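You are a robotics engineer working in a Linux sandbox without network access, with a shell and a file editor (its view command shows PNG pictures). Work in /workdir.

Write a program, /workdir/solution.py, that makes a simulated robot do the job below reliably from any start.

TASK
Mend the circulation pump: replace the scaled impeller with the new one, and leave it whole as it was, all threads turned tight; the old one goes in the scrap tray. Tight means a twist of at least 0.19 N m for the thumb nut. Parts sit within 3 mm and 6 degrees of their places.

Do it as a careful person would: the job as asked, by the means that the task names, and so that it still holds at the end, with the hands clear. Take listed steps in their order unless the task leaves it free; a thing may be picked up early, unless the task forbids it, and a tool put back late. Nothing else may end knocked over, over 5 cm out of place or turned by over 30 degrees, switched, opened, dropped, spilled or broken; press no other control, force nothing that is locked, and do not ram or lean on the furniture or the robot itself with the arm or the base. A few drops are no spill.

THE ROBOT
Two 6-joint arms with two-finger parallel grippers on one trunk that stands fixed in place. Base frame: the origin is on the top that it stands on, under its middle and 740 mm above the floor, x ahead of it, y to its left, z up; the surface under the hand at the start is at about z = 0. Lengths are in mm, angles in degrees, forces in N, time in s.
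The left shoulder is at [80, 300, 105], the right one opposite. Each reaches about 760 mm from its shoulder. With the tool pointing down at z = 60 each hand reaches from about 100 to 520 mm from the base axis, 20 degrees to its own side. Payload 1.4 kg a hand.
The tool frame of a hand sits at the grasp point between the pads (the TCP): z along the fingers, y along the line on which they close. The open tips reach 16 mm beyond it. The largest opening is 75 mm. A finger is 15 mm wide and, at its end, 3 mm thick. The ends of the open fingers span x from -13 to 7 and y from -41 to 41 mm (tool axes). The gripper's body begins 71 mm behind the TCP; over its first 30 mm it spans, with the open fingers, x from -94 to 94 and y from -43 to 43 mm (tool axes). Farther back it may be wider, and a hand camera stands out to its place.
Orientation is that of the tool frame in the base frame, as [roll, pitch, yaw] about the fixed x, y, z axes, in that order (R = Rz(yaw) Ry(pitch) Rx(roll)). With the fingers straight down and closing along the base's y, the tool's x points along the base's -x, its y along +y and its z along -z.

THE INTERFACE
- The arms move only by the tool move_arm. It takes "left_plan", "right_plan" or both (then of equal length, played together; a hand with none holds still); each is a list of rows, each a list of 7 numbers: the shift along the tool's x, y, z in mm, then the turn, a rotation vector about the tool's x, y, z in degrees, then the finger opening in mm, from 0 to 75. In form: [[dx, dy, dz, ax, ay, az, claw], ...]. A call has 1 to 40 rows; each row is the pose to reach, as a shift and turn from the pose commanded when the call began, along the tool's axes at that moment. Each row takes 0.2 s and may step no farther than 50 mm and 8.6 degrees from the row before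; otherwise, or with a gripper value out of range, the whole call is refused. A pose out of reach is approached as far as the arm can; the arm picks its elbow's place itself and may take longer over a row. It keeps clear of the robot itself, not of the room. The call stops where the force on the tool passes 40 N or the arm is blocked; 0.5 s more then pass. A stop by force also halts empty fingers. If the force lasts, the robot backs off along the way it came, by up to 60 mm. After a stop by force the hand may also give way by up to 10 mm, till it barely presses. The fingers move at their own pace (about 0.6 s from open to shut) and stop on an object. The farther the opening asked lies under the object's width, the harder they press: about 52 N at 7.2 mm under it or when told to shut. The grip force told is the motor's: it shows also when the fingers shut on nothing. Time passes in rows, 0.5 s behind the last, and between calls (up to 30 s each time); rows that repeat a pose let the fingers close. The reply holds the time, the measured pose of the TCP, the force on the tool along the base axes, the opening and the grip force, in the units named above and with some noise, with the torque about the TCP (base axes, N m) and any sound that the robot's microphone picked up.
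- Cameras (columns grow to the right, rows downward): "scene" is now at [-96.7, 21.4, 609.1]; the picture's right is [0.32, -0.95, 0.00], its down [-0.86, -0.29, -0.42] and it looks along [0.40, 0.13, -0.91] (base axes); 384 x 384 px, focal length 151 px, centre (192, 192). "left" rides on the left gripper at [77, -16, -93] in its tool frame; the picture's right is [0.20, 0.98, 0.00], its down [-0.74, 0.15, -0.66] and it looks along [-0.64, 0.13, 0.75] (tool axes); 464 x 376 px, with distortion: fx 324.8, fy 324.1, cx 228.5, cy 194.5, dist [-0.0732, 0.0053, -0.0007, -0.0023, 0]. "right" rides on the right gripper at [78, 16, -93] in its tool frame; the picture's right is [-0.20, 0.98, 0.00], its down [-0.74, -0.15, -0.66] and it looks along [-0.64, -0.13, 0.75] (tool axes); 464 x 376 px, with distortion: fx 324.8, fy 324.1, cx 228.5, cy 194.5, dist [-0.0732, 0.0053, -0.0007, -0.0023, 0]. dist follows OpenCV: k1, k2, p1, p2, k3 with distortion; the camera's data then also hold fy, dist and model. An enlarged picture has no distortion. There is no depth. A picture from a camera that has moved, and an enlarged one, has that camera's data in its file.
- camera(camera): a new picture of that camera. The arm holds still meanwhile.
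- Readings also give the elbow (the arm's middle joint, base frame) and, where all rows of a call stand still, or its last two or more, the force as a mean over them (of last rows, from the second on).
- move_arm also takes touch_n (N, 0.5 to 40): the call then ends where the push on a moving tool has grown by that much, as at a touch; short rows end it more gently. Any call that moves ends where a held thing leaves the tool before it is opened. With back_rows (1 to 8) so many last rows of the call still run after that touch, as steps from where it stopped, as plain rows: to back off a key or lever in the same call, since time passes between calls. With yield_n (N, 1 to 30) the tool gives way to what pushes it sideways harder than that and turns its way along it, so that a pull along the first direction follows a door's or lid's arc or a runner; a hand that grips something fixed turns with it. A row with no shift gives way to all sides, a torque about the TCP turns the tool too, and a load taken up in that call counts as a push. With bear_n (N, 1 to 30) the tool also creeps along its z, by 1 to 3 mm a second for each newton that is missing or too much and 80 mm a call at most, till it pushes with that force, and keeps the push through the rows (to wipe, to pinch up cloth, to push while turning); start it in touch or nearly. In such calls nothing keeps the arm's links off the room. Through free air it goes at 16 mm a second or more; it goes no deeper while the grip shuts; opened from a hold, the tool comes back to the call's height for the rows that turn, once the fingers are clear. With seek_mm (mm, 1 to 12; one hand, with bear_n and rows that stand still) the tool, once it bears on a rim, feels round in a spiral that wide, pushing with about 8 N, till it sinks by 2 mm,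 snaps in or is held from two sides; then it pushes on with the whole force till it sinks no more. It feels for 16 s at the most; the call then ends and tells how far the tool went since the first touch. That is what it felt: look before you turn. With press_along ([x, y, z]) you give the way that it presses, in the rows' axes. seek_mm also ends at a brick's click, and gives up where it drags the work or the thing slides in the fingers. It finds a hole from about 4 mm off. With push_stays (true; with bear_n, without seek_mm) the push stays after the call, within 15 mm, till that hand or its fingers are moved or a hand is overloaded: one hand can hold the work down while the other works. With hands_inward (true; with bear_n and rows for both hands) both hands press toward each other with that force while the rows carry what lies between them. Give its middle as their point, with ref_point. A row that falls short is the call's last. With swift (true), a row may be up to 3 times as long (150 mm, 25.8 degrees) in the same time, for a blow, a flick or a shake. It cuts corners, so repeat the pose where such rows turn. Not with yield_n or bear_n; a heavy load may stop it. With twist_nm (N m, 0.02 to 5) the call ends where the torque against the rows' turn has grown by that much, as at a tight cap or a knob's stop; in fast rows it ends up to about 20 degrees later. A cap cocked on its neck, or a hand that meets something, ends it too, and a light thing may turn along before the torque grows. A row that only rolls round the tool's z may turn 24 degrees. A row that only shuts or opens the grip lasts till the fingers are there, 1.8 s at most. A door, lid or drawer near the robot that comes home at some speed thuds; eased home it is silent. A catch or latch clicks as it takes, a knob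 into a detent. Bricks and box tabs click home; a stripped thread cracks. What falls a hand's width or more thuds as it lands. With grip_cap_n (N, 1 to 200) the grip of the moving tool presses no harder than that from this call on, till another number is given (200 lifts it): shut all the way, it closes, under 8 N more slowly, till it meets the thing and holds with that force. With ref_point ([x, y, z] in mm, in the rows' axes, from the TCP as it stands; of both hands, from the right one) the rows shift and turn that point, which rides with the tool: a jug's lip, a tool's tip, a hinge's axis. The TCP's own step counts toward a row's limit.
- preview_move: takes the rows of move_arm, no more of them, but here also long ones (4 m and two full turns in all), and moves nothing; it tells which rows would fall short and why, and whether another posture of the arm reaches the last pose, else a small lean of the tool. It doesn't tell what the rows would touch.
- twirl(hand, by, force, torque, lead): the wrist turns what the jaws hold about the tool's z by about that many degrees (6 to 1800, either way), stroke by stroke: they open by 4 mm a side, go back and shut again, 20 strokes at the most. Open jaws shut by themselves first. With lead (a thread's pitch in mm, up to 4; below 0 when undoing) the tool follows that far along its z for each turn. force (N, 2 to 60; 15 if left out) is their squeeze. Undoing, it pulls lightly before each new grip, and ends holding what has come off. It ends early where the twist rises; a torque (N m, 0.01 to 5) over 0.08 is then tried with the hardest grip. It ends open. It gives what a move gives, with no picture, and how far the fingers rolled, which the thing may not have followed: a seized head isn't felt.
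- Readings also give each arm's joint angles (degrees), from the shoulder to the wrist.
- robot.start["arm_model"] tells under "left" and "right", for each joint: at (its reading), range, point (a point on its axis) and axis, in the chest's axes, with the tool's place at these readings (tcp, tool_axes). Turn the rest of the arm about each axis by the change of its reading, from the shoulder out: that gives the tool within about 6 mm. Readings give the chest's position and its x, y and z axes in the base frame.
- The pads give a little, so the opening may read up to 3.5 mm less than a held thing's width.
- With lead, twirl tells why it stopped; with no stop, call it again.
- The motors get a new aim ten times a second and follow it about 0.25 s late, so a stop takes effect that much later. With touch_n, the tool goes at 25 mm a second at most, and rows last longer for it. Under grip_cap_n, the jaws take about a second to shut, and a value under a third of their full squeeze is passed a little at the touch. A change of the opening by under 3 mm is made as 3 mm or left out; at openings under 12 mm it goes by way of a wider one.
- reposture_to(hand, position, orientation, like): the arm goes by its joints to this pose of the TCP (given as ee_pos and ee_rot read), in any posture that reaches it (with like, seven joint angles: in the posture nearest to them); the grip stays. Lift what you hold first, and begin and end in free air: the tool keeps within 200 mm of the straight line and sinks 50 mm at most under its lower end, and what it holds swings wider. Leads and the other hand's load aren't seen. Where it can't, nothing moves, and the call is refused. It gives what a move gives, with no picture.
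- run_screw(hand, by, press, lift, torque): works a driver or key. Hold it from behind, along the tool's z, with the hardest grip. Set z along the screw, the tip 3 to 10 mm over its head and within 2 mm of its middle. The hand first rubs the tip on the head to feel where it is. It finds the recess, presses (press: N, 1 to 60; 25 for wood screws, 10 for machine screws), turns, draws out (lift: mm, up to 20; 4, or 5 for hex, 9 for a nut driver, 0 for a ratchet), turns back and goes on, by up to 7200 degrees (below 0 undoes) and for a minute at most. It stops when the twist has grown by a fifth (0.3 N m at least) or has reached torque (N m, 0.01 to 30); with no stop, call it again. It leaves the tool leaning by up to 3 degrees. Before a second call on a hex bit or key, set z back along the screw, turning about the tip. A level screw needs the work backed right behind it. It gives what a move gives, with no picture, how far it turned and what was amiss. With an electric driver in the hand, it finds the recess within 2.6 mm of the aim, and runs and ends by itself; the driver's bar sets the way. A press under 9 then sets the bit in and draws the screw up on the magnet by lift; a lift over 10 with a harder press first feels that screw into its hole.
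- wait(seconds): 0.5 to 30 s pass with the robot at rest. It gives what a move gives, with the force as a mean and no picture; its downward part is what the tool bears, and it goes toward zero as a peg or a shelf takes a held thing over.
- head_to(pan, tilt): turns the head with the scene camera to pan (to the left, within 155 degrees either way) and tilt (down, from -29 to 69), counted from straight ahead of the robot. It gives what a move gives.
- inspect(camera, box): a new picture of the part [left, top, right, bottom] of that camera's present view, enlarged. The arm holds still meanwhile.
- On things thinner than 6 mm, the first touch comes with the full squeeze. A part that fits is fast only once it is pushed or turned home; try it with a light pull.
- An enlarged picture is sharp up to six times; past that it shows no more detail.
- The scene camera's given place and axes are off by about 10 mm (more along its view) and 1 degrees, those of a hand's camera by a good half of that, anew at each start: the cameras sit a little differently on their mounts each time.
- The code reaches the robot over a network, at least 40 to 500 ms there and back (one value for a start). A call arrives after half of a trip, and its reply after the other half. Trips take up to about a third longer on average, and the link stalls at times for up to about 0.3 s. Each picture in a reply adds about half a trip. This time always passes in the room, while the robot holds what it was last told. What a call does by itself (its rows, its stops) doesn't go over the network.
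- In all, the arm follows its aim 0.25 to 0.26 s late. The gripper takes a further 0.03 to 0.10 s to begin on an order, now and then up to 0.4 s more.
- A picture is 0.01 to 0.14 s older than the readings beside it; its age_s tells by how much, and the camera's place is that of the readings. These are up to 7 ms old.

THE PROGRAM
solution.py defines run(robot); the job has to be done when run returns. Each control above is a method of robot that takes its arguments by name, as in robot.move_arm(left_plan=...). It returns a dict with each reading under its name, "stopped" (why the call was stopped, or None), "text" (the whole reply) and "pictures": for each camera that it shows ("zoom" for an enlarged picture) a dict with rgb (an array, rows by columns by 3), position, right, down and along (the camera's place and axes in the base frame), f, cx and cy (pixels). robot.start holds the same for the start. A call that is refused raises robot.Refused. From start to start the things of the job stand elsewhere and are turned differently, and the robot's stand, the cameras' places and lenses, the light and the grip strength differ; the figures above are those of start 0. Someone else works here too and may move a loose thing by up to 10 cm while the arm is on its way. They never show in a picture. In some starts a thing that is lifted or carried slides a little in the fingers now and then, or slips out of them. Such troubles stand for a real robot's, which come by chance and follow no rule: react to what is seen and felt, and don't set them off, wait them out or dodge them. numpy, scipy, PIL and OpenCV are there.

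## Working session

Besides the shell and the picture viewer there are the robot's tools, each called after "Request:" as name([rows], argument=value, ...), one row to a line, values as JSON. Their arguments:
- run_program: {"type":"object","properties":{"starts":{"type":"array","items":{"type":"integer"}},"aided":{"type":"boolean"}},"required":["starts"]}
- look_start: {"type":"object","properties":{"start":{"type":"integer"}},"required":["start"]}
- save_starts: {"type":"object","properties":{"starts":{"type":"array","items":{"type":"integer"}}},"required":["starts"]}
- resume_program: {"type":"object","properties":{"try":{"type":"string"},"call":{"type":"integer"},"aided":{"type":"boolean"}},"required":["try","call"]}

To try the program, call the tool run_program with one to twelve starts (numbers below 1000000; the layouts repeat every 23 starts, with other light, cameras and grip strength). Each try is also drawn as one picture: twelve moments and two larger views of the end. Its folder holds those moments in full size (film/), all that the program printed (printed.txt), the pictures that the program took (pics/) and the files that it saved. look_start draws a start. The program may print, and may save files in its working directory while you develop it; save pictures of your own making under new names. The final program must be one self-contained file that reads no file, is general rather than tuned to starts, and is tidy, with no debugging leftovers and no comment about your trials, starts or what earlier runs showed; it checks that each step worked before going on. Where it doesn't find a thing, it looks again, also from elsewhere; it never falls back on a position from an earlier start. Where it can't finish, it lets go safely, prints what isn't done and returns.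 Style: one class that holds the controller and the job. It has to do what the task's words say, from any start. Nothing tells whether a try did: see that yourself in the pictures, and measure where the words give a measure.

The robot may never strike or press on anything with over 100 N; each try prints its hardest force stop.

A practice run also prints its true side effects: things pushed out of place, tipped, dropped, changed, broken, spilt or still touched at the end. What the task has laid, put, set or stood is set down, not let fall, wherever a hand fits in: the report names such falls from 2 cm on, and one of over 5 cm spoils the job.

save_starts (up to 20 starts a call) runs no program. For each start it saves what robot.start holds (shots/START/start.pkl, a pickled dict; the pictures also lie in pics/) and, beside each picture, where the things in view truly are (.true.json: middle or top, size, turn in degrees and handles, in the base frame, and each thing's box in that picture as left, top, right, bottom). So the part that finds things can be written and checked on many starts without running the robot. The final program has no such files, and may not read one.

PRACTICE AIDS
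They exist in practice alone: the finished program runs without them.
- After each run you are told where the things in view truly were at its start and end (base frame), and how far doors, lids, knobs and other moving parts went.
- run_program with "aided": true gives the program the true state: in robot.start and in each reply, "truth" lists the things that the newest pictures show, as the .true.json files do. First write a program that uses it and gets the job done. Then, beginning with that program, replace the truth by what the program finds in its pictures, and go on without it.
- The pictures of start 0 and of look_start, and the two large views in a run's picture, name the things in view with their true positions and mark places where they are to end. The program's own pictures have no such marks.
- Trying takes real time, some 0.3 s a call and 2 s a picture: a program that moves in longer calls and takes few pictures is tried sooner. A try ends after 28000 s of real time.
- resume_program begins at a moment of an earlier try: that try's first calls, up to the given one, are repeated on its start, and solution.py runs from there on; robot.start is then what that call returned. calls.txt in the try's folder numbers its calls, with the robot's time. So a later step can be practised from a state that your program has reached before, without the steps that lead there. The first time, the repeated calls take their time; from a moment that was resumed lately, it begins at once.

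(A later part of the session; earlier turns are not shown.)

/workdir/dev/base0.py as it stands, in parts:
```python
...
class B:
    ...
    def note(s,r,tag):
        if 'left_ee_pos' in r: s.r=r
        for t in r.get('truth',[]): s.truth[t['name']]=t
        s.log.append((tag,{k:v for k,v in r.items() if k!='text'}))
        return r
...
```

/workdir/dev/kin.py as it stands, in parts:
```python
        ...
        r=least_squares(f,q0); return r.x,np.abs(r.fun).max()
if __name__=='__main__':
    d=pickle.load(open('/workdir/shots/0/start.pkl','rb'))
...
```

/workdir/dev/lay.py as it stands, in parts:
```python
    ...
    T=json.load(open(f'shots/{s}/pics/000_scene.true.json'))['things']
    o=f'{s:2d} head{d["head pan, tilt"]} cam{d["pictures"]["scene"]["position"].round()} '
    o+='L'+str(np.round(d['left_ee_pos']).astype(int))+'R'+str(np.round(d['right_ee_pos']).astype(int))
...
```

```bash
cd /workdir/runs/005*; ls . pics | head -20; cut -c1-190 printed.txt
```

```text
.:
calls.txt
film
film.png
log.pkl
pics
printed.txt
solution.py

pics:
000_left.json
000_left.png
000_right.json
000_right.png
000_scene.json
000_scene.png
003_left.json
003_left.png
006_left.json
006_left.png
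 1.7 [302.5, 298.8, 163.2] [-179.8, -0.1, 179.9] F [2.0, -0.7, 0.5] M [-0.01, 0.0, 0.02] w 75.0 0.1 q [0.1, 3.7, 0.0, 92.1, 84.3, 89.8, 0.1]  
g 3.2 [302.4, 298.8, 163.2] [-179.8, -0.1, 180.0] F [1.4, 0.1, 0.4] M [-0.05, -0.04, 0.02] w 75.0 0.1 q [0.1, 3.7, 0.0, 92.1, 84.3, 89.8, 0.1]  
g 5.5 [300.9, 299.5, 162.9] [-179.8, -0.2, 179.9] F [0.4, 0.0, 0.4] M [0.01, 0.01, 0.0] w 50.0 0.0 q [0.0, 3.5, 0.0, 92.4, 84.3, 89.8, 0.0]  
g 7.6 [300.2, 299.5, 163.8] [-179.8, 0.1, 179.9] F [1.4, 0.2, 0.6] M [0.01, 0.02, 0.01] w 26.0 0.0 q [0.0, 3.1, 0.0, 92.6, 84.3, 89.8, 0.0]  
g 9.9 [300.1, 299.8, 163.8] [-179.8, 0.0, 179.9] F [0.4, -0.8, 0.0] M [0.0, 0.02, 0.0] w 12.0 0.1 q [0.0, 3.1, 0.0, 92.6, 84.3, 89.8, -0.1]  
g 12.1 [300.1, 299.5, 163.7] [-179.8, 0.0, 179.9] F [-0.2, -1.0, -0.4] M [0.02, -0.03, 0.0] w 0.0 39.3 q [0.1, 3.1, 0.0, 92.6, 84.3, 89.8, -0.1]  
g 14.8 [300.1, 299.7, 163.7] [-179.8, 0.0, 180.0] F [0.4, -0.1, 0.3] M [0.0, 0.03, -0.01] w 75.0 0.2 q [0.0, 3.1, 0.0, 92.6, 84.3, 89.8, 0.0]  
dict_keys(['stopped', 'taken', 'truth', 'pictures'])
ax0 1 16.4 [299.9, 299.9, 163.7] [-179.8, 0.0, 180.0] F [1.7, -0.7, 1.0] M [0.0, -0.01, 0.02] w 75.0 0.1 q [-0.1, 3.1, 0.0, 92.7, 84.3, 89.8, -0.1]  
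ax0 1 17.4 [299.4, 299.7, 164.4] [-179.8, 0.1, 180.0] F [2.5, -1.2, 0.9] M [0.0, -0.05, 0.04] w 75.0 0.0 q [-0.1, 2.9, 0.0, 92.7, 84.3, 89.8, -0.1]  
ax0 1 18.5 [298.8, 299.8, 164.1] [-179.8, 0.0, 180.0] F [1.3, -0.5, 0.1] M [0.01, -0.04, 0.01] w 75.0 0.1 q [-0.1, 2.8, 0.0, 92.8, 84.3, 89.8, -0.1]  
ax0 1 19.5 [297.7, 299.7, 163.8] [-179.8, 0.0, 180.0] F [1.9, -0.3, 0.9] M [0.0, 0.0, 0.03] w 75.0 0.1 q [-0.1, 2.6, 0.0, 93.1, 84.3, 89.8, -0.1]  
ax0 1 20.6 [296.4, 299.8, 163.5] [-179.8, -0.1, -180.0] F [1.3, -1.0, 1.3] M [-0.04, 0.02, 0.02] w 75.0 0.0 q [-0.1, 2.4, 0.0, 93.4, 84.3, 89.8, -0.1]  
ax0 -1 21.7 [296.3, 299.8, 163.5] [-179.8, -0.1, -180.0] F [0.0, 0.8, -1.0] M [0.0, -0.02, -0.01] w 75.0 0.1 q [-0.1, 2.4, 0.0, 93.4, 84.4, 89.8, 0.0]  
ax0 -1 22.9 [297.5, 299.0, 164.9] [-179.8, 0.0, 179.9] F [-4.7, 0.4, -3.6] M [0.0, -0.02, -0.06] w 75.0 0.1 q [0.1, 2.6, 0.0, 92.9, 84.5, 89.8, 0.0]  
ax0 -1 23.9 [297.8, 299.8, 165.0] [-179.8, 0.2, -180.0] F [-1.3, -0.3, -2.0] M [0.0, -0.03, -0.01] w 75.0 0.0 q [0.0, 2.5, 0.0, 92.9, 84.4, 89.8, 0.0]  
ax0 -1 25.0 [298.3, 300.0, 164.5] [-179.8, 0.1, -179.9] F [-1.3, -0.3, -0.9] M [0.02, -0.01, 0.01] w 75.0 0.0 q [-0.1, 2.7, 0.0, 92.9, 84.4, 89.8, 0.0]  
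ax0 -1 26.1 [299.0, 300.2, 164.6] [-179.8, 0.1, -179.9] F [-1.1, -0.3, -0.2] M [0.01, 0.0, -0.02] w 75.0 0.1 q [-0.2, 2.8, 0.0, 92.7, 84.4, 89.8, -0.1]  
ax0 -1 27.2 [299.8, 300.0, 164.6] [-179.8, 0.0, -179.9] F [-1.5, -0.8, -0.7] M [-0.03, -0.01, 0.0] w 75.0 0.1 q [-0.1, 3.0, 0.0, 92.5, 84.4, 89.8, 0.0]  
ax0 -1 28.4 [300.6, 299.8, 164.2] [-179.8, 0.0, -179.9] F [-1.6, -0.1, -2.0] M [-0.01, -0.01, 0.01] w 75.0 0.1 q [-0.1, 3.2, 0.0, 92.3, 84.4, 89.8, 0.0]  
ax0 -1 29.5 [301.9, 299.2, 164.9] [-179.8, 0.2, -180.0] F [0.7, -0.2, -0.1] M [0.01, 0.0, -0.01] w 75.0 0.1 q [0.0, 3.4, 0.0, 91.9, 84.4, 89.8, 0.0]  
ax0 -1 30.6 [302.0, 299.8, 164.7] [-179.8, 0.1, -179.9] F [-0.9, -0.2, -1.6] M [-0.02, 0.0, 0.02] w 75.0 0.1 q [-0.1, 3.5, 0.0, 91.9, 84.5, 89.8, 0.0]  
ax0 1 31.7 [302.0, 299.7, 164.8] [-179.8, 0.1, -179.9] F [0.0, 0.0, -0.4] M [0.0, 0.04, -0.03] w 75.0 0.1 q [-0.1, 3.5, 0.0, 91.9, 84.5, 89.8, 0.0]  
ax0 1 32.8 [301.9, 299.6, 164.8] [-179.8, 0.1, -180.0] F [1.4, 0.2, 0.5] M [0.03, -0.01, -0.02] w 75.0 0.1 q [-0.1, 3.5, 0.0, 91.9, 84.5, 89.8, 0.0]  
ax0 1 33.8 [301.3, 299.0, 164.7] [-179.8, 0.1, -179.9] F [2.0, 0.7, 0.2] M [-0.01, 0.0, 0.01] w 75.0 0.1 q [0.1, 3.4, 0.0, 92.0, 84.5, 89.8, 0.2]  
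ax0 1 34.9 [301.3, 299.1, 164.7] [-179.8, 0.1, -179.9] F [0.9, 0.5, 0.3] M [0.03, -0.06, -0.02] w 75.0 0.1 q [0.1, 3.4, 0.0, 92.1, 84.5, 89.8, 0.1]  
ax1 1 36.0 [301.3, 300.4, 165.3] [-179.8, 0.2, -179.8] F [0.5, -1.9, -0.4] M [-0.01, -0.01, 0.04] w 75.0 0.1 q [-0.2, 3.3, 0.0, 92.0, 84.5, 89.8, 0.0]  
ax1 1 37.1 [301.0, 300.3, 165.3] [-179.8, 0.1, -179.8] F [0.6, -1.0, 1.0] M [-0.02, 0.01, 0.0] w 75.0 0.0 q [-0.2, 3.2, 0.0, 92.1, 84.6, 89.8, 0.0]  
ax1 1 38.2 [300.8, 301.2, 165.1] [-179.8, 0.2, -179.8] F [4.5, -1.0, 2.3] M [-0.04, 0.05, 0.03] w 75.0 0.0 q [-0.4, 3.2, 0.0, 92.1, 84.5, 89.8, -0.1]  
ax1 1 39.3 [300.2, 302.2, 165.3] [-179.8, 0.0, -179.7] F [0.3, -0.3, -1.1] M [-0.01, -0.01, 0.02] w 75.0 0.1 q [-0.6, 3.2, 0.0, 92.2, 84.6, 89.8, -0.3]  
ax1 1 40.4 [300.2, 303.3, 165.0] [-179.8, 0.0, -179.7] F [1.5, -0.3, -0.7] M [0.0, -0.04, 0.01] w 75.0 0.1 q [-0.8, 3.2, 0.0, 92.2, 84.6, 89.8, -0.5]  
ax1 -1 41.5 [300.2, 303.3, 165.0] [-179.8, 0.0, -179.7] F [0.3, 1.1, 0.1] M [0.01, 0.01, 0.06] w 75.0 0.1 q [-0.8, 3.2, 0.0, 92.2, 84.6, 89.8, -0.5]  
ax1 -1 42.6 [300.2, 303.0, 165.0] [-179.8, 0.0, -179.7] F [1.4, -0.9, 0.2] M [0.0, -0.01, 0.01] w 75.0 0.0 q [-0.8, 3.2, 0.0, 92.2, 84.6, 89.8, -0.5]  
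ax1 -1 43.6 [300.2, 302.3, 165.1] [-179.8, 0.0, -179.8] F [-0.4, -0.2, 0.5] M [-0.01, -0.05, -0.03] w 75.0 0.1 q [-0.6, 3.2, 0.0, 92.2, 84.6, 89.8, -0.4]  
ax1 -1 44.7 [300.2, 302.1, 165.1] [-179.8, 0.0, -179.8] F [-0.4, 0.1, -0.1] M [-0.01, 0.0, 0.01] w 75.0 0.0 q [-0.5, 3.2, 0.0, 92.2, 84.6, 89.8, -0.3]  
ax1 -1 45.8 [300.4, 301.8, 165.1] [-179.8, 0.1, -179.8] F [0.7, -0.1, 1.0] M [-0.02, -0.01, -0.03] w 75.0 0.2 q [-0.5, 3.2, 0.0, 92.2, 84.6, 89.8, -0.3]  
ax1 -1 46.9 [299.7, 300.3, 164.9] [-179.8, 0.0, -179.8] F [1.4, 0.5, 1.4] M [0.0, 0.0, -0.01] w 75.0 0.0 q [-0.2, 3.1, 0.0, 92.4, 84.6, 89.8, 0.0]  
ax1 -1 48.0 [299.8, 299.1, 164.9] [-179.8, 0.0, -179.8] F [1.1, 0.0, 0.7] M [0.01, 0.0, -0.01] w 75.0 0.2 q [0.1, 3.1, 0.0, 92.4, 84.6, 89.8, 0.2]  
ax1 -1 49.0 [299.0, 297.8, 164.0] [-179.8, -0.1, -179.9] F [1.0, 0.7, 1.3] M [0.0, 0.01, -0.02] w 75.0 0.0 q [0.3, 3.1, 0.0, 92.6, 84.5, 89.8, 0.5]  
ax1 -1 50.2 [299.0, 296.9, 164.2] [-179.8, -0.2, -179.7] F [-2.4, -0.5, -3.2] M [-0.02, -0.02, 0.0] w 75.0 0.1 q [0.4, 3.1, 0.0, 92.6, 84.6, 89.8, 0.7]  
ax1 1 51.2 [299.2, 297.1, 164.1] [-179.8, -0.2, -179.7] F [-0.2, -0.4, -0.3] M [0.02, -0.01, -0.03] w 75.0 0.0 q [0.4, 3.0, 0.0, 92.6, 84.5, 89.8, 0.7]  
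ax1 1 52.3 [299.1, 298.2, 164.2] [-179.8, -0.2, -179.8] F [-0.3, -1.1, -0.7] M [0.0, -0.03, 0.02] w 75.0 0.0 q [0.2, 3.1, 0.0, 92.6, 84.5, 89.8, 0.5]  
ax1 1 53.4 [299.2, 298.4, 164.2] [-179.8, -0.2, -179.8] F [-1.3, -0.7, -0.5] M [0.03, 0.0, 0.04] w 75.0 0.0 q [0.2, 3.1, 0.0, 92.6, 84.5, 89.8, 0.4]  
ax1 1 54.5 [299.2, 299.6, 164.1] [-179.8, -0.2, -179.7] F [0.1, -0.3, 0.0] M [0.0, 0.01, 0.01] w 75.0 0.1 q [-0.1, 3.1, 0.0, 92.6, 84.5, 89.8, 0.2]  
ax2 1 55.6 [299.5, 299.6, 164.0] [-179.8, -0.1, -179.8] F [-1.9, 0.4, -1.3] M [-0.01, 0.01, 0.02] w 75.0 0.1 q [-0.1, 3.1, 0.0, 92.6, 84.5, 89.8, 0.1]  
ax2 1 56.6 [299.9, 299.6, 164.0] [-179.8, 0.0, -179.8] F [0.5, -0.3, -0.4] M [0.01, 0.0, 0.04] w 75.0 0.1 q [-0.1, 3.1, 0.0, 92.6, 84.4, 89.8, 0.1]  
ax2 1 57.8 [300.2, 300.1, 163.2] [-179.8, 0.0, -179.8] F [-0.1, -0.8, 1.0] M [0.05, 0.03, -0.01] w 75.0 0.1 q [-0.2, 3.1, 0.0, 92.8, 84.1, 89.8, 0.0]  
ax2 1 58.9 [299.6, 300.3, 161.6] [-179.8, -0.1, -179.8] F [0.7, -0.3, 0.8] M [-0.03, 0.02, 0.01] w 75.0 0.0 q [-0.2, 3.0, 0.0, 93.1, 84.0, 89.8, 0.0]  
ax2 1 60.0 [299.3, 300.5, 160.1] [-179.8, -0.2, -179.8] F [0.9, -0.3, 0.7] M [0.01, 0.01, -0.01] w 75.0 0.1 q [-0.2, 3.0, 0.0, 93.6, 83.6, 89.8, 0.0]  
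ax2 -1 61.1 [299.3, 300.5, 160.1] [-179.8, -0.2, -179.8] F [0.9, -0.9, 0.9] M [0.01, 0.02, 0.04] w 75.0 0.1 q [-0.2, 3.0, 0.0, 93.6, 83.6, 89.8, 0.0]  
ax2 -1 62.1 [299.3, 300.1, 160.8] [-179.8, -0.2, -179.8] F [-1.2, -0.1, -2.0] M [-0.01, -0.02, 0.03] w 75.0 0.0 q [-0.2, 3.0, 0.0, 93.4, 83.8, 89.8, 0.0]  
ax2 -1 63.2 [299.8, 300.0, 161.8] [-179.8, 0.0, -179.8] F [-0.5, -0.2, -1.8] M [-0.02, -0.01, -0.03] w 75.0 0.1 q [-0.2, 3.1, 0.0, 93.1, 83.8, 89.8, 0.0]  
ax2 -1 64.4 [299.7, 300.2, 163.1] [-179.8, -0.1, -179.8] F [-0.6, -0.5, -0.9] M [-0.02, -0.02, 0.01] w 75.0 0.2 q [-0.2, 3.0, 0.0, 92.9, 84.2, 89.8, 0.0]  
ax2 -1 65.6 [299.8, 299.5, 163.6] [-179.8, 0.0, -179.9] F [-1.1, 0.1, -1.2] M [0.02, -0.04, -0.02] w 75.0 0.1 q [0.0, 3.0, 0.0, 92.7, 84.3, 89.8, 0.1]  
ax2 -1 66.6 [299.5, 299.5, 164.3] [-179.8, 0.0, -179.8] F [-1.7, 0.2, -1.6] M [0.02, -0.03, -0.01] w 75.0 0.1 q [-0.1, 3.0, 0.0, 92.5, 84.5, 89.8, 0.1]  
ax2 -1 67.7 [299.2, 299.1, 165.6] [-179.8, -0.1, -179.9] F [-0.8, 0.0, -1.0] M [0.02, -0.07, -0.01] w 75.0 0.0 q [0.0, 3.0, 0.0, 92.2, 84.8, 89.8, 0.1]  
ax2 -1 68.8 [299.3, 299.7, 166.3] [-179.8, 0.0, -179.8] F [-0.6, -0.5, -0.3] M [0.0, -0.01, -0.01] w 75.0 0.0 q [-0.1, 3.0, 0.0, 92.1, 84.9, 89.8, 0.1]  
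ax2 -1 69.8 [299.9, 300.2, 168.3] [-179.8, 0.2, -179.8] F [-2.5, 0.0, -1.6] M [-0.01, -0.04, 0.03] w 75.0 0.1 q [-0.2, 3.1, 0.0, 91.6, 85.2, 89.8, 0.0]  
ax2 1 71.0 [300.4, 300.0, 168.1] [-179.8, 0.3, -179.8] F [-0.1, 0.0, 0.0] M [0.0, 0.01, 0.0] w 75.0 0.1 q [-0.1, 3.1, 0.0, 91.6, 85.1, 89.8, 0.1]  
ax2 1 72.1 [300.3, 300.0, 168.2] [-179.8, 0.3, -179.8] F [0.4, -0.6, 0.6] M [0.02, 0.02, 0.0] w 75.0 0.0 q [-0.1, 3.1, 0.0, 91.6, 85.1, 89.8, 0.1]  
ax2 1 73.2 [299.9, 299.8, 166.7] [-179.8, 0.1, -179.8] F [-0.3, -0.3, 1.2] M [0.02, 0.04, 0.0] w 75.0 0.0 q [-0.1, 3.1, 0.0, 92.0, 84.9, 89.8, 0.0]  
ax2 1 74.3 [299.3, 300.1, 165.5] [-179.8, 0.0, -179.8] F [0.8, 0.8, 1.2] M [-0.01, 0.05, -0.02] w 75.0 0.0 q [-0.1, 3.0, 0.0, 92.3, 84.7, 89.8, 0.0]  
pose [276. 114. 165.] 79.2 [276.1, 113.3, 166.4] [-180.0, 0.2, 138.9] F [2.9, -1.4, 2.3] M [-0.02, 0.0, 0.0] w 75.0 0.1 q [40.9, 13.3, 0.0, 80.2, 86.3, 90.0, -0.2]  
pose [298.7  94.4 165. ] 83.5 [298.6, 94.7, 162.6] [179.9, 0.2, 139.4] F [-1.4, -0.2, -0.7] M [0.01, -0.03, -0.04] w 75.0 0.1 q [40.7, 20.1, 0.0, 72.2, 87.5, 90.1, 0.2]  
pose [321.5  74.8 165. ] 88.2 [321.0, 74.1, 165.4] [-179.9, 5.1, 139.5] F [1.6, -1.4, 1.3] M [0.0, 0.01, 0.01] w 75.0 0.0 q [40.8, 22.9, 0.0, 67.0, 85.0, 90.0, 0.3]  
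pose [321.5  74.8 200. ] 92.8 [322.1, 74.5, 200.0] [-180.0, 15.3, 139.4] F [1.3, -0.7, 0.6] M [0.03, 0.04, -0.01] w 75.0 0.1 q [40.7, 14.6, 0.0, 70.0, 80.1, 90.1, 0.1]  
pose [276. 114. 200.] 97.7 [275.9, 114.2, 199.9] [-180.0, 15.0, 139.3] F [0.5, 0.4, 0.4] M [0.01, 0.03, -0.02] w 75.0 0.1 q [40.7, 0.9, 0.0, 85.7, 78.3, 90.0, 0.0]  
pose [276. 114. 230.] 101.0 [275.9, 114.2, 230.4] [-179.9, 20.1, 139.4] F [-1.3, 0.5, -1.1] M [-0.01, -0.04, 0.03] w 75.0 0.0 q [40.7, -1.5, 0.0, 81.4, 80.0, 89.9, 0.1]  
pose [276. 114. 165.] 106.5 [274.9, 115.0, 164.4] [179.9, -0.2, -175.8] F [-0.1, 0.1, -0.9] M [0.04, -0.02, -0.05] w 75.0 0.0 q [35.1, 10.6, 0.0, 84.1, 85.6, 89.9, 39.3]  
pose [276. 114. 165.] 112.0 [276.7, 114.1, 165.1] [-179.9, -0.1, -130.4] F [-0.2, -0.8, 0.4] M [0.03, 0.0, -0.03] w 75.0 0.1 q [31.8, 4.1, 0.0, 91.2, 84.6, 89.9, 81.4]  
pose [276. 114. 165.] 118.8 [276.3, 113.9, 165.2] [180.0, 0.0, 139.1] F [-0.4, -0.2, 0.3] M [0.02, -0.02, 0.05] w 75.0 0.1 q [40.7, 13.4, 0.0, 80.4, 86.3, 90.0, -0.2]  
pose [276. 114. 165.] 124.3 [275.7, 114.1, 165.7] [179.7, 0.2, 94.0] F [-1.6, 1.8, -2.6] M [-0.01, -0.01, 0.0] w 75.0 0.0 q [46.5, 10.3, 0.0, 84.0, 85.4, 90.1, -39.6]  
pose [276. 114. 165.] 127.4 [276.1, 114.2, 164.7] [-179.9, -0.1, 49.6] F [-1.4, 2.0, -2.4] M [-0.01, -0.03, 0.0] w 75.0 0.1 q [49.5, 4.3, 0.0, 91.2, 84.7, 90.1, -80.9]  
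pose [276. 114. 165.] 134.3 [275.4, 115.0, 162.7] [-179.9, -0.5, 139.6] F [1.0, -0.8, 1.5] M [-0.02, -0.02, -0.01] w 75.0 0.0 q [40.6, 13.4, 0.0, 81.1, 86.0, 89.9, 0.2]  
```

```bash
cd /workdir; cat > dev/lg.py <<'E'
import pickle,glob,cv2,numpy as np,sys
def load(n):
    d=glob.glob(f'/workdir/runs/{int(n):03d}_*')[0] if str(n).isdigit() else glob.glob(f'/workdir/runs/{n}*')[0]
    L=pickle.load(open(d+'/log.pkl','rb')); out=[]; last=None
    for tag,r in L:
        if 'left_ee_pos' in r: last=r
        for c,p in r.get('pictures',{}).items(): out.append(dict(tag=tag,cam=c,pic=p,rd=last,truth=r.get('truth')))
    return L,out
def mont(ims,cols=4,f='/workdir/dev/m.png',scale=1,labels=None):
    ims=[np.ascontiguousarray(cv2.resize(i,None,fx=scale,fy=scale,interpolation=cv2.INTER_AREA if scale<1 else cv2.INTER_CUBIC)) for i in ims]
    h=max(i.shape[0] for i in ims);w=max(i.shape[1] for i in ims)
    M=np.zeros((h*((len(ims)+cols-1)//cols),w*cols,3),np.uint8)
    for k,i in enumerate(ims):
        if labels: cv2.putText(i,str(labels[k]),(3,14),0,.45,(0,255,0),1)
        M[k//cols*h:k//cols*h+i.shape[0],k%cols*w:k%cols*w+i.shape[1]]=i
    cv2.imwrite(f,M[:,:,::-1])
E
cd dev; python3 -c "
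from lg import *
L,P=load(5)
P=[p for p in P if p['cam']=='left'][1:]
mont([p['pic']['rgb'] for p in P[:1]+P[2:3]+P[4:5]+P[6:]],4)
"
```

```text
(no output)
```

View /workdir/dev/m.png

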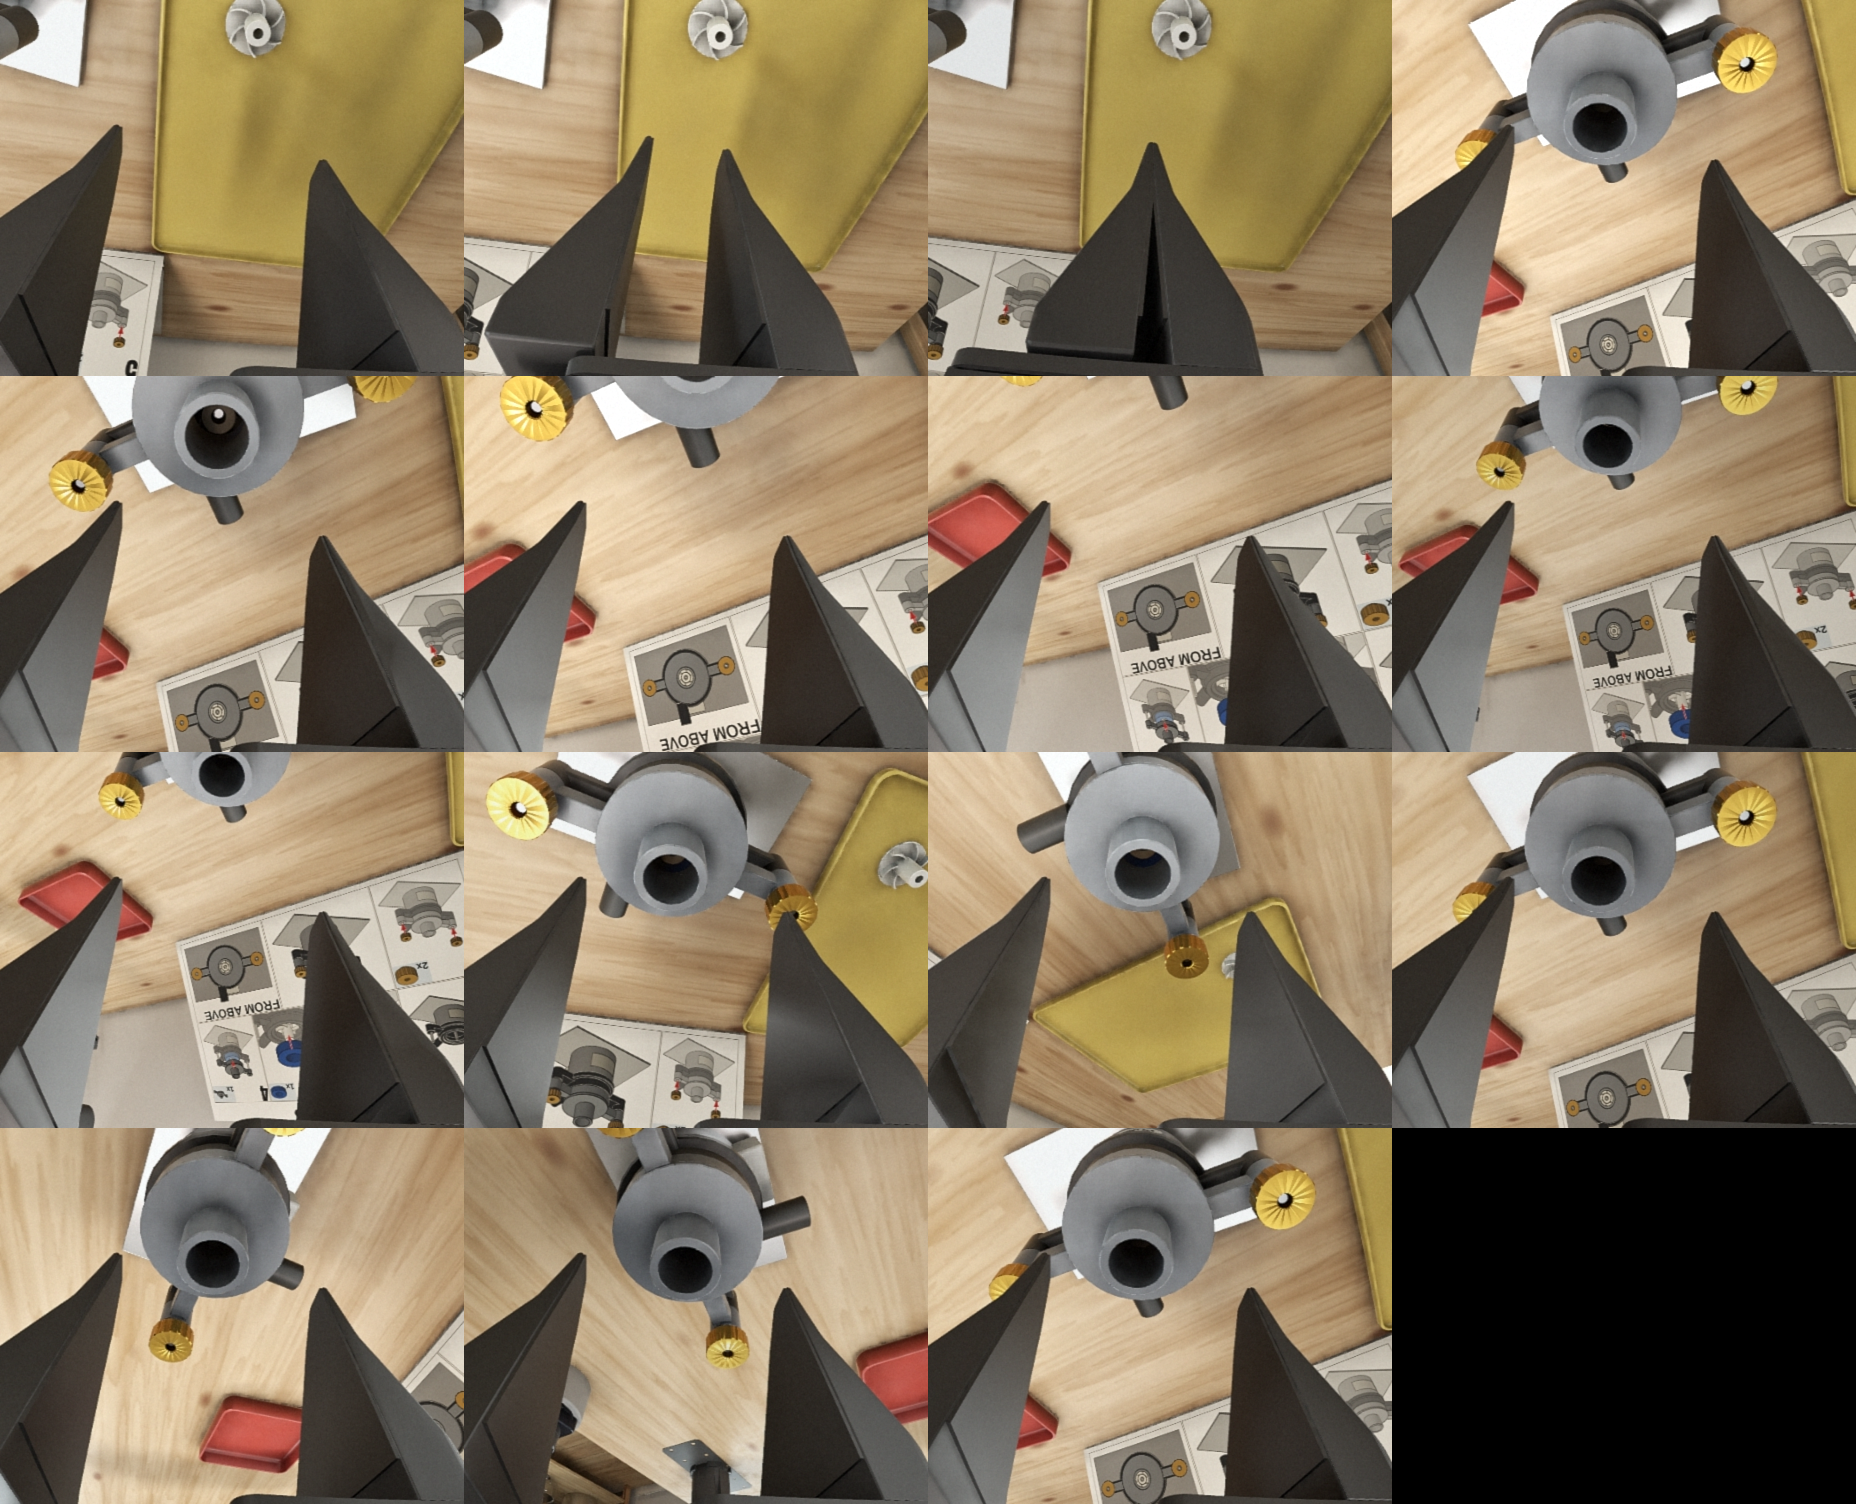

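```bash
cd /workdir/dev
python3 -c "
from lg import *
L,P=load(5)
P=[p for p in P if p['cam']=='left'][1:]
a=P[6]['pic']['rgb'][0:200,60:400]; b=P[7]['pic']['rgb'][0:200,30:370]
c=P[0]['pic']['rgb'][100:300,20:360]; d=P[4]['pic']['rgb'][100:300,60:400]
mont([a,b,c,d],2,scale=2.5)
"
```

```text
(no output)
```

View /workdir/dev/m.png

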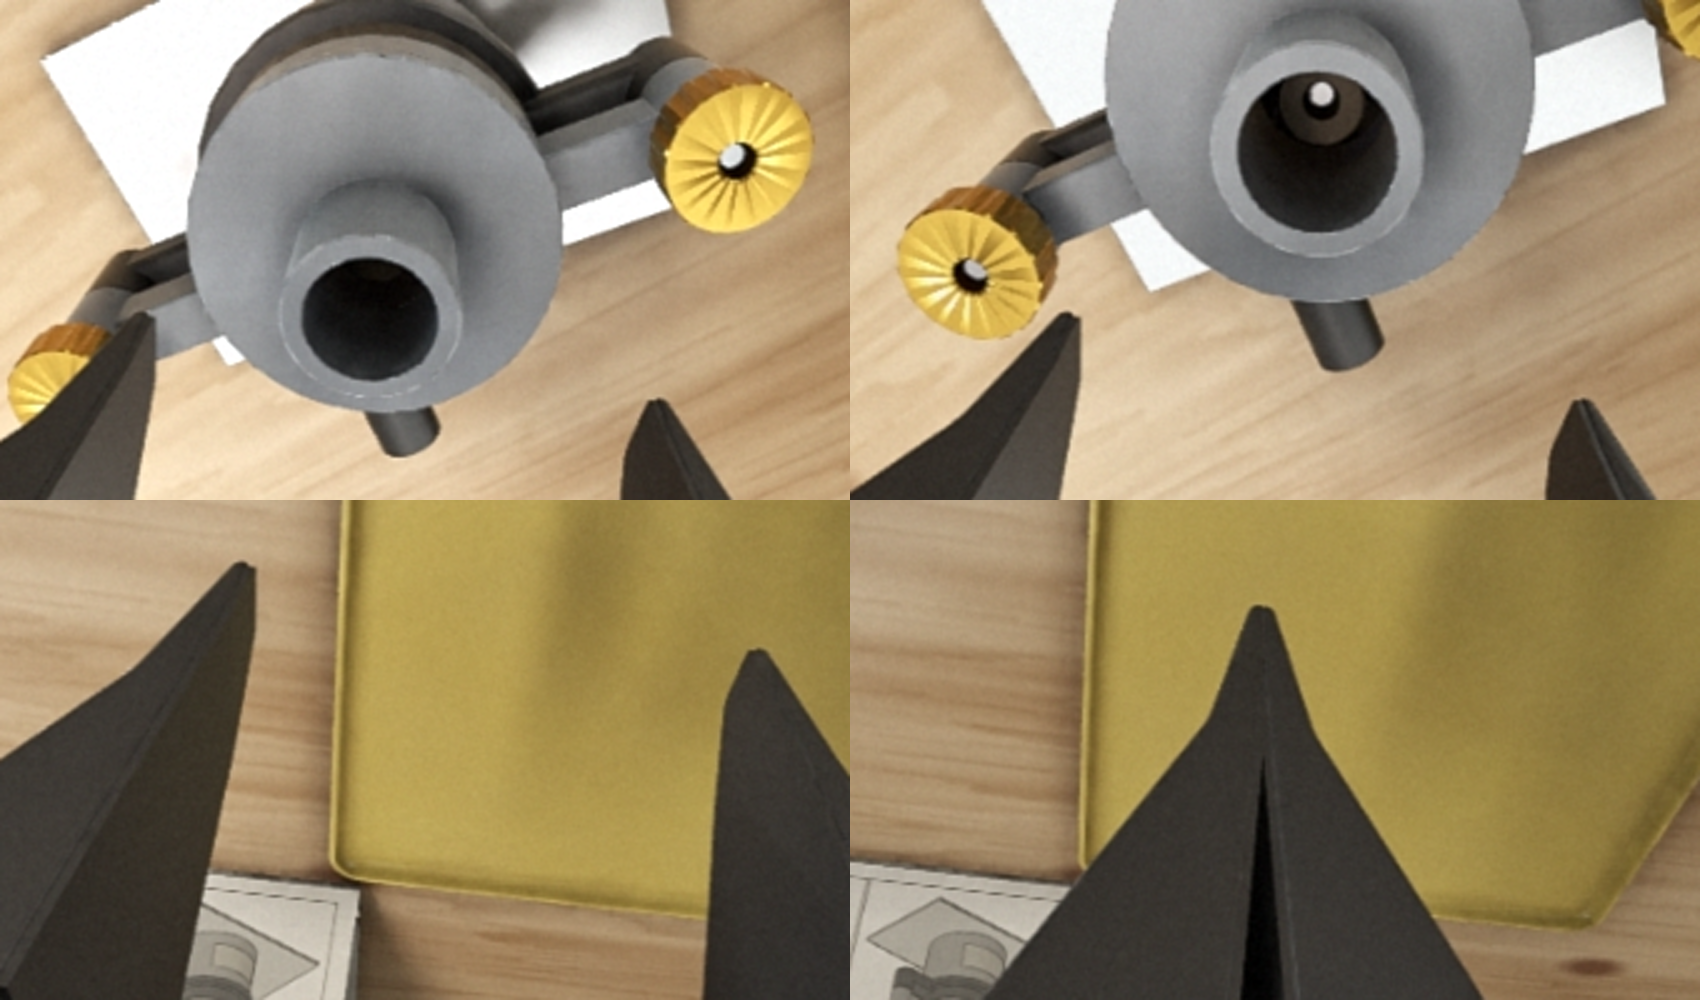

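```bash
cd /workdir/dev; cat > vis.py <<'E'
import numpy as np, cv2
from scipy.spatial.transform import Rotation as Rot
from scipy.optimize import least_squares
from scipy.ndimage import map_coordinates
def rot(v): return Rot.from_rotvec(np.radians(v)).as_matrix()
def rv(M): return np.degrees(Rot.from_matrix(M).as_rotvec())
def fr(p=(0,0,0),R=None):
    T=np.eye(4);T[:3,3]=p
    if R is not None: T[:3,:3]=R
    return T
inv=np.linalg.inv
def ap(T,P): return np.asarray(P)@T[:3,:3].T+T[:3,3]
def tw(x): return fr(x[:3],rot(x[3:6]))
def untw(T): return np.r_[T[:3,3],rv(T[:3,:3])]
def camT(p): return fr(p['position'],Rot.from_matrix(np.array([p['right'],p['down'],p['along']]).T).as_matrix())
def toolT(r,h='left'): return fr(r[h+'_ee_pos'],Rot.from_euler('xyz',r[h+'_ee_rot'],degrees=True).as_matrix())
def proj(p,X):
    z=np.maximum(X[...,2],1.);x=X[...,0]/z;y=X[...,1]/z
    if 'dist' in p:
        k1,k2,p1,p2,k3=p['dist'];r2=np.minimum(x*x+y*y,3);g=1+r2*(k1+r2*(k2+r2*k3))
        x,y=x*g+2*p1*x*y+p2*(r2+2*x*x),y*g+p1*(r2+2*y*y)+2*p2*x*y
    return np.stack([p['f']*x+p['cx']+OFF,p.get('fy',p['f'])*y+p['cy']+OFF],-1)
OFF=-0.5
def inside(shape,P,m=.3):
    o=np.zeros(P.shape[:-1],bool)
    for s in shape:
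        if s[0]=='t':
            _,x,y,ri,ro,z0,z1=s[:7];r=np.hypot(P[...,0]-x,P[...,1]-y)
            o|=(r<ro-m)&((r>ri+m)|(ri==0))&(P[...,2]>z0+m*0)&(P[...,2]<z1-m)
        else:
            _,x0,x1,y0,y1,z0,z1=s[:7]
            o|=(P[...,0]>x0+m)&(P[...,0]<x1-m)&(P[...,1]>y0+m)&(P[...,1]<y1-m)&(P[...,2]>z0)&(P[...,2]<z1-m)
    return o
def edges(shape,eye,ns=None,step=2.):
    """returns points,tangents,ids ; flags: o top outer,i top inner,b bottom outer,s sides ; box: o top edges"""
    P=[];T=[];I=[];cnt=[]
    def n_(l):
        n=ns[len(cnt)] if ns else max(4,int(l/step)); cnt.append(n); return n
    for k,s in enumerate(shape):
        fl=s[7]
        if s[0]=='t':
            _,x,y,ri,ro,z0,z1=s[:7]
            for c,r,z in(('o',ro,z1),('i',ri,z1),('b',ro,z0),('j',ri,z0)):
                if c in fl:
                    n=n_(max(2*np.pi*r,24*step));a=np.arange(n)*2*np.pi/n
                    P.append(np.c_[x+r*np.cos(a),y+r*np.sin(a),np.full(n,z)]);T.append(np.c_[-np.sin(a),np.cos(a),0*a]);I+=[f'{k}{c}']*n
            if 's' in fl:
                d=np.hypot(eye[0]-x,eye[1]-y);a0=np.arctan2(eye[1]-y,eye[0]-x);da=np.arccos(min(1,ro/d))
                for a in(a0-da,a0+da):
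                    n=n_(z1-z0);zz=z0+(np.arange(n)+.5)/n*(z1-z0)
                    P.append(np.c_[np.full(n,x+ro*np.cos(a)),np.full(n,y+ro*np.sin(a)),zz]);T.append(np.tile([0,0,1.],(n,1)));I+=[f'{k}s']*n
        else:
            _,x0,x1,y0,y1,z0,z1=s[:7]
            for c,a,b in(('x',(x0,y0,z1),(x1,y0,z1)),('x',(x0,y1,z1),(x1,y1,z1)),('y',(x0,y0,z1),(x0,y1,z1)),('y',(x1,y0,z1),(x1,y1,z1))):
                if c in fl:
                    a=np.array(a,float);b=np.array(b,float);n=n_(np.linalg.norm(b-a)/(2 if z1<10 else 1));u=(np.arange(n)+.5)/n
                    P.append(a+u[:,None]*(b-a));T.append(np.tile((b-a)/np.linalg.norm(b-a),(n,1)));I+=[f'{k}{c}']*n
    return np.vstack(P),np.vstack(T),np.array(I),cnt
STEPS=np.r_[0:12:.8,12:40:2,40:130:3]
def visible(shape,P,eye):
    d=eye-P;d/=np.linalg.norm(d,axis=1)[:,None]
    return ~inside(shape,P[:,None]+d[:,None]*STEPS[None,:,None]).any(1)
def prep(p):
    if 'im' not in p: p['im']=cv2.GaussianBlur(np.sqrt(p['rgb'].astype(np.float32)+10)*16,(0,0),.7)
    return p['im']
def profile(p,uv,n,w,st=.5):
    im=prep(p);s=np.arange(-w-1,w+1.01,st);t=np.c_[-n[:,1],n[:,0]]
    acc=0
    for k in(-1.3,0,1.3):
        q=(uv[:,None]+n[:,None]*s[None,:,None]+k*t[:,None]).astype(np.float32)
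        acc=acc+cv2.remap(im,q[...,0],q[...,1],cv2.INTER_LINEAR,borderMode=cv2.BORDER_REPLICATE)/3
    k=int(round(1/st));g=np.linalg.norm(acc[:,2*k:]-acc[:,:-2*k],axis=2)/2
    return s[k:-k],g
def search(p,uv,n,w):
    s,g=profile(p,uv,n,w)
    pk=(g[:,1:-1]>=g[:,:-2])&(g[:,1:-1]>g[:,2:])
    sc=np.where(pk,np.minimum(g[:,1:-1],25)**.5*np.exp(-(s[1:-1]/w)**2*1.0),0);j=sc.argmax(1)+1;i=np.arange(len(uv))
    a,b,c=g[i,j-1],g[i,j],g[i,j+1];d=s[j]+.25*(a-c)/np.minimum(a-2*b+c,-1e-6)
    return np.clip(d,-w,w),np.where(sc.max(1)>0,b,0)
def image_edges(p,shape,CB,mask=None,step=2.):
    eye=inv(CB)[:3,3];P,T,I,cnt=edges(shape,eye,step=step)
    X=ap(CB,P);uv=proj(p,X);t=proj(p,ap(CB,P+.2*T))-uv;L=np.linalg.norm(t,axis=1);t/=L[:,None]+1e-9;n=np.c_[t[:,1],-t[:,0]]
    h,w=p['rgb'].shape[:2]
    ok=(uv[:,0]>3)&(uv[:,1]>3)&(uv[:,0]<w-4)&(uv[:,1]<h-4)&(X[:,2]>20)&(np.hypot(X[:,0],X[:,1])<1.2*X[:,2])
    if mask is not None: ok[ok]=~mask[uv[ok,1].astype(int),uv[ok,0].astype(int)]
    ok[ok]=visible(shape,P[ok],eye)
    return P,uv,n,I,cnt,ok
def coarse(p,shape,CB,mask,w=40):
    P,uv,n,I,cnt,ok=image_edges(p,shape,CB,mask,3.);uv=uv[ok];n=n[ok]
    im=cv2.GaussianBlur(prep(p),(0,0),1.2);gx=cv2.Sobel(im,-1,1,0)/8;gy=cv2.Sobel(im,-1,0,1)/8
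    a=(gx*gx).sum(2);b=(gx*gy).sum(2);c=(gy*gy).sum(2);e=a+c+16
    A=(a-c)/e;Bq=2*b/e
    if mask is not None: A[mask]=0;Bq[mask]=0
    A=np.pad(A,w+1);Bq=np.pad(Bq,w+1);S=np.zeros((2*w+1,2*w+1))
    for (u,v),(nx,ny) in zip(np.round(uv).astype(int)+1,n):
        S+=A[v:v+2*w+1,u:u+2*w+1]*(nx*nx-ny*ny)+Bq[v:v+2*w+1,u:u+2*w+1]*2*nx*ny
    j,i=np.unravel_index(S.argmax(),S.shape)
    c0=ap(CB,P[ok]).mean(0);d=np.array([i-w,j-w,0])*c0[2]/p['f']
    return fr(d)@CB,S.max()/len(uv)
def fit(p,shape,CB,mask=None,ws=(10,7,5,3,2,2),prior=(20,20,20,6,6,6),c=(0,0,100)):
    CB0=CB@fr(c);x=np.zeros(6);pr=np.array(prior,float)
    for w in ws:
        CB=CB0@tw(x)@inv(fr(c));P,uv,n,I,cnt,ok=image_edges(p,shape,CB,mask)
        P,uv,n,I=P[ok]-c,uv[ok],n[ok],I[ok];d,g=search(p,uv,n,w);q=uv+n*d[:,None];wt=np.clip((g-1.5)/6,0,1)
        for it in range(4):
            f=lambda x:((proj(p,ap(CB0@tw(x),P))-q)*n).sum(1)
            r=f(x);J=np.stack([(f(x+1e-3*e)-r)/1e-3 for e in np.eye(6)],1)
            W=wt/(1+(r/(w*.25))**2)**1.5/.6**2
            H=J.T@(J*W[:,None])+np.diag(pr**-2);x=x-np.linalg.solve(H,J.T@(W*r)+x*pr**-2)
    r=f(x)
    return CB0@tw(x)@inv(fr(c)),dict(q=q,r=r,wt=wt,I=I,uv=uv,good=np.mean((abs(r)<.8)&(wt>.2)),sd=np.sqrt(np.diag(inv(H))))
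def draw(p,shape,CB,mask=None,s=3,info=None):
    im=cv2.resize(p['rgb'],None,fx=s,fy=s,interpolation=cv2.INTER_CUBIC)
    P,uv,n,I,cnt,ok=image_edges(p,shape,CB,mask)
    for u in uv[ok]: cv2.circle(im,tuple(((u+.5)*s*16-8).astype(int)),14,(255,0,255),-1,cv2.LINE_AA,4)
    return im
def darkmask(p):
    m=np.zeros(p['rgb'].shape[:2],np.uint8)
    cv2.fillPoly(m,[np.array([(0,200),(70,160),(115,120),(127,122),(127,155),(88,376),(0,376)]),np.array([(292,376),(303,175),(320,152),(332,157),(464,330),(464,376)])],1)
    return m>0
E
cat > ba1.py <<'E'
from vis import *
from lg import *
import vis,sys
D=dict(rn=13,rh=3.3,zn=117,so=16,si=12,zs=129,rd=38,zd=103,aw=8,za=100,px=85,py0=-55.5,py1=64.5,pz=3,zdb=88)
def shape(d):
    return [('t',68,0,d['rh'],d['rn'],107,d['zn'],'oi'),('t',-68,0,d['rh'],d['rn'],107,d['zn'],'oi'),
     ('t',0,0,d['si'],d['so'],d['zd'],d['zs'],'ois'),('t',0,0,0,d['rd'],d['zdb'],d['zd'],'o'),
     ('b',-60,60,-d['aw'],d['aw'],65,d['za'],'x'),('t',68,0,0,10,60,107,''),('t',-68,0,0,10,60,107,''),('t',0,0,0,42,0,82,''),
     ('b',-d['px'],d['px'],d['py0'],d['py1'],0,d['pz'],'xy')]
if __name__=='__main__':
    L,P=load(5);P=[p for p in P if p['cam']=='left'][7:]
    WB=fr([275.7,114,0],rot([0,0,-100.6]))
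    ims=[];V=[]
    for k,p in enumerate(P):
        if k in(3,):continue
        pic=p['pic'];m=darkmask(pic);CB=inv(camT(pic))@WB
        CB,sc=coarse(pic,shape(D),CB,m);CB,inf=fit(pic,shape(D),CB,m);V.append([p,CB,m])
    keys=[k for k in D if k not in('zn','zdb','px')]
    for rep in range(3):
        obs=[]
        for p,CB,m in V:
            Pp,uv,n,I,cnt,ok=image_edges(p['pic'],shape(D),CB,m);d,g=search(p['pic'],uv[ok],n[ok],(5,3,2)[rep])
            obs.append((cnt,ok,uv[ok]+n[ok]*d[:,None],n[ok],np.clip((g-1.5)/6,0,1)))
        def f(x):
            d=dict(D);d.update(zip(keys,x));o=[]
            for k,((p,CB,m),(cnt,ok,q,n,w)) in enumerate(zip(V,obs)):
                C=CB@tw(x[len(keys)+6*k:][:6]);Pp=edges(shape(d),inv(C)[:3,3],cnt)[0][ok]
                o.append(((proj(p['pic'],ap(C,Pp))-q)*n).sum(1)*w)
            return np.concatenate(o)
        r=least_squares(f,np.r_[[D[k] for k in keys],np.zeros(6*len(V))],loss='cauchy',f_scale=(1,.5,.3)[rep],max_nfev=15)
        D.update(zip(keys,r.x))
        for k,v in enumerate(V): v[1]=v[1]@tw(r.x[len(keys)+6*k:][:6])
        print({k:round(float(v),2) for k,v in D.items()},np.median(abs(r.fun)))
    for p,CB,m in V:
        pic=p['pic'];CB,inf=fit(pic,shape(D),CB,m,ws=(3,2,2));T=toolT(p['rd']);WC=WB@inv(CB);Tt=WC@inv(camT(pic))@T
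        print(np.round(p['rd']['left_joint angles'])[[0,1,3,4,5,6]],'err(tool)',untw(inv(T)@Tt).round(2),'world',(Tt[:3,3]-T[:3,3]).round(1),rv(Tt[:3,:3]@T[:3,:3].T).round(2),round(inf['good'],2),inf['sd'].round(2)[3:])
        ims.append(draw(pic,shape(D),CB,m,2)[:480])
    mont([ims[i] for i in(0,1,5,6)],2)
E
time python3 ba1.py
```

```text
{'rn': 12.79, 'rh': 2.95, 'zn': 117.0, 'so': 15.98, 'si': 11.91, 'zs': 129.1, 'rd': 37.91, 'zd': 101.4, 'aw': 7.89, 'za': 97.8, 'px': 85.0, 'py0': -55.28, 'py1': 61.37, 'pz': 3.78, 'zdb': 88.0} 0.4338342805454276
{'rn': 12.74, 'rh': 2.9, 'zn': 117.0, 'so': 15.96, 'si': 11.87, 'zs': 128.83, 'rd': 37.82, 'zd': 101.07, 'aw': 7.9, 'za': 97.26, 'px': 85.0, 'py0': -54.73, 'py1': 60.45, 'pz': 5.72, 'zdb': 88.0} 0.25205518550762246
{'rn': 12.68, 'rh': 2.9, 'zn': 117.0, 'so': 15.97, 'si': 11.85, 'zs': 128.64, 'rd': 37.76, 'zd': 100.97, 'aw': 7.88, 'za': 97.12, 'px': 85.0, 'py0': -54.39, 'py1': 60.61, 'pz': 6.23, 'zdb': 88.0} 0.1494484177502905
[41. 13. 80. 86. 90. -0.] err(tool) [-5.66 11.69 -2.79  0.94 -0.62 -0.43] world [11.9  5.1  2.8] [-1.12  0.15  0.42] 0.35 [0.11 0.11 0.08]
[41. 20. 72. 88. 90.  0.] err(tool) [-6.88 12.7   5.64 -0.03  1.7   0.49] world [13.5  5.2 -5.6] [ 1.14  1.27 -0.49] 0.64 [0.09 0.06 0.09]
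[41. 23. 67. 85. 90.  0.] err(tool) [-3.14 11.07  3.34 -1.37 -0.33  1.59] world [ 9.8  6.2 -3.1] [ 0.93 -1.23 -1.46] 0.69 [0.08 0.08 0.08]
[41.  1. 86. 78. 90.  0.] err(tool) [ 1.47 11.06  1.47  0.55 -2.99  2.72] world [ 6.4  9.1 -1.8] [-1.82 -2.38 -2.77] 0.41 [0.16 0.13 0.1 ]
[41. -2. 81. 80. 90.  0.] err(tool) [-3.57 10.13  6.59 -0.72  1.95  0.9 ] world [10.9  4.  -5. ] [ 2.02  0.84 -0.6 ] 0.62 [0.15 0.14 0.17]
[35. 11. 84. 86. 90. 39.] err(tool) [-12.63  11.31  -5.37   0.33   2.91   2.12] world [11.8 12.2  5.3] [-0.55  2.88 -2.12] 0.38 [0.07 0.06 0.07]
[32.  4. 91. 85. 90. 81.] err(tool) [-11.44   7.21   6.52  -2.15   0.65   2.49] world [ 1.9 13.4 -6.6] [ 0.9   2.06 -2.49] 0.81 [0.06 0.07 0.08]
[41. 13. 80. 86. 90. -0.] err(tool) [-6.3  11.11 -2.21 -0.95  0.46 -1.26] world [12.   4.3  2.2] [ 1.02 -0.27  1.26] 0.31 [0.11 0.11 0.08]
[ 46.  10.  84.  85.  90. -40.] err(tool) [-3.26  8.75  6.9   1.12  1.21  2.47] world [ 9.  -2.7 -6.8] [ 1.14  1.19 -2.46] 0.79 [0.05 0.08 0.06]
[ 50.   4.  91.  85.  90. -81.] err(tool) [-1.74  3.9   7.9   1.4   0.1   2.3 ] world [ 1.8 -3.8 -7.9] [ 0.98  1.01 -2.29] 0.79 [0.06 0.07 0.06]
[41. 13. 81. 86. 90.  0.] err(tool) [-5.42 12.1  -1.6   2.25 -1.24  0.4 ] world [12.   5.7  1.5] [-2.52  0.52 -0.38] 0.4 [0.12 0.16 0.09]
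real	0m20.140s
user	0m24.991s
sys	0m0.247s
```

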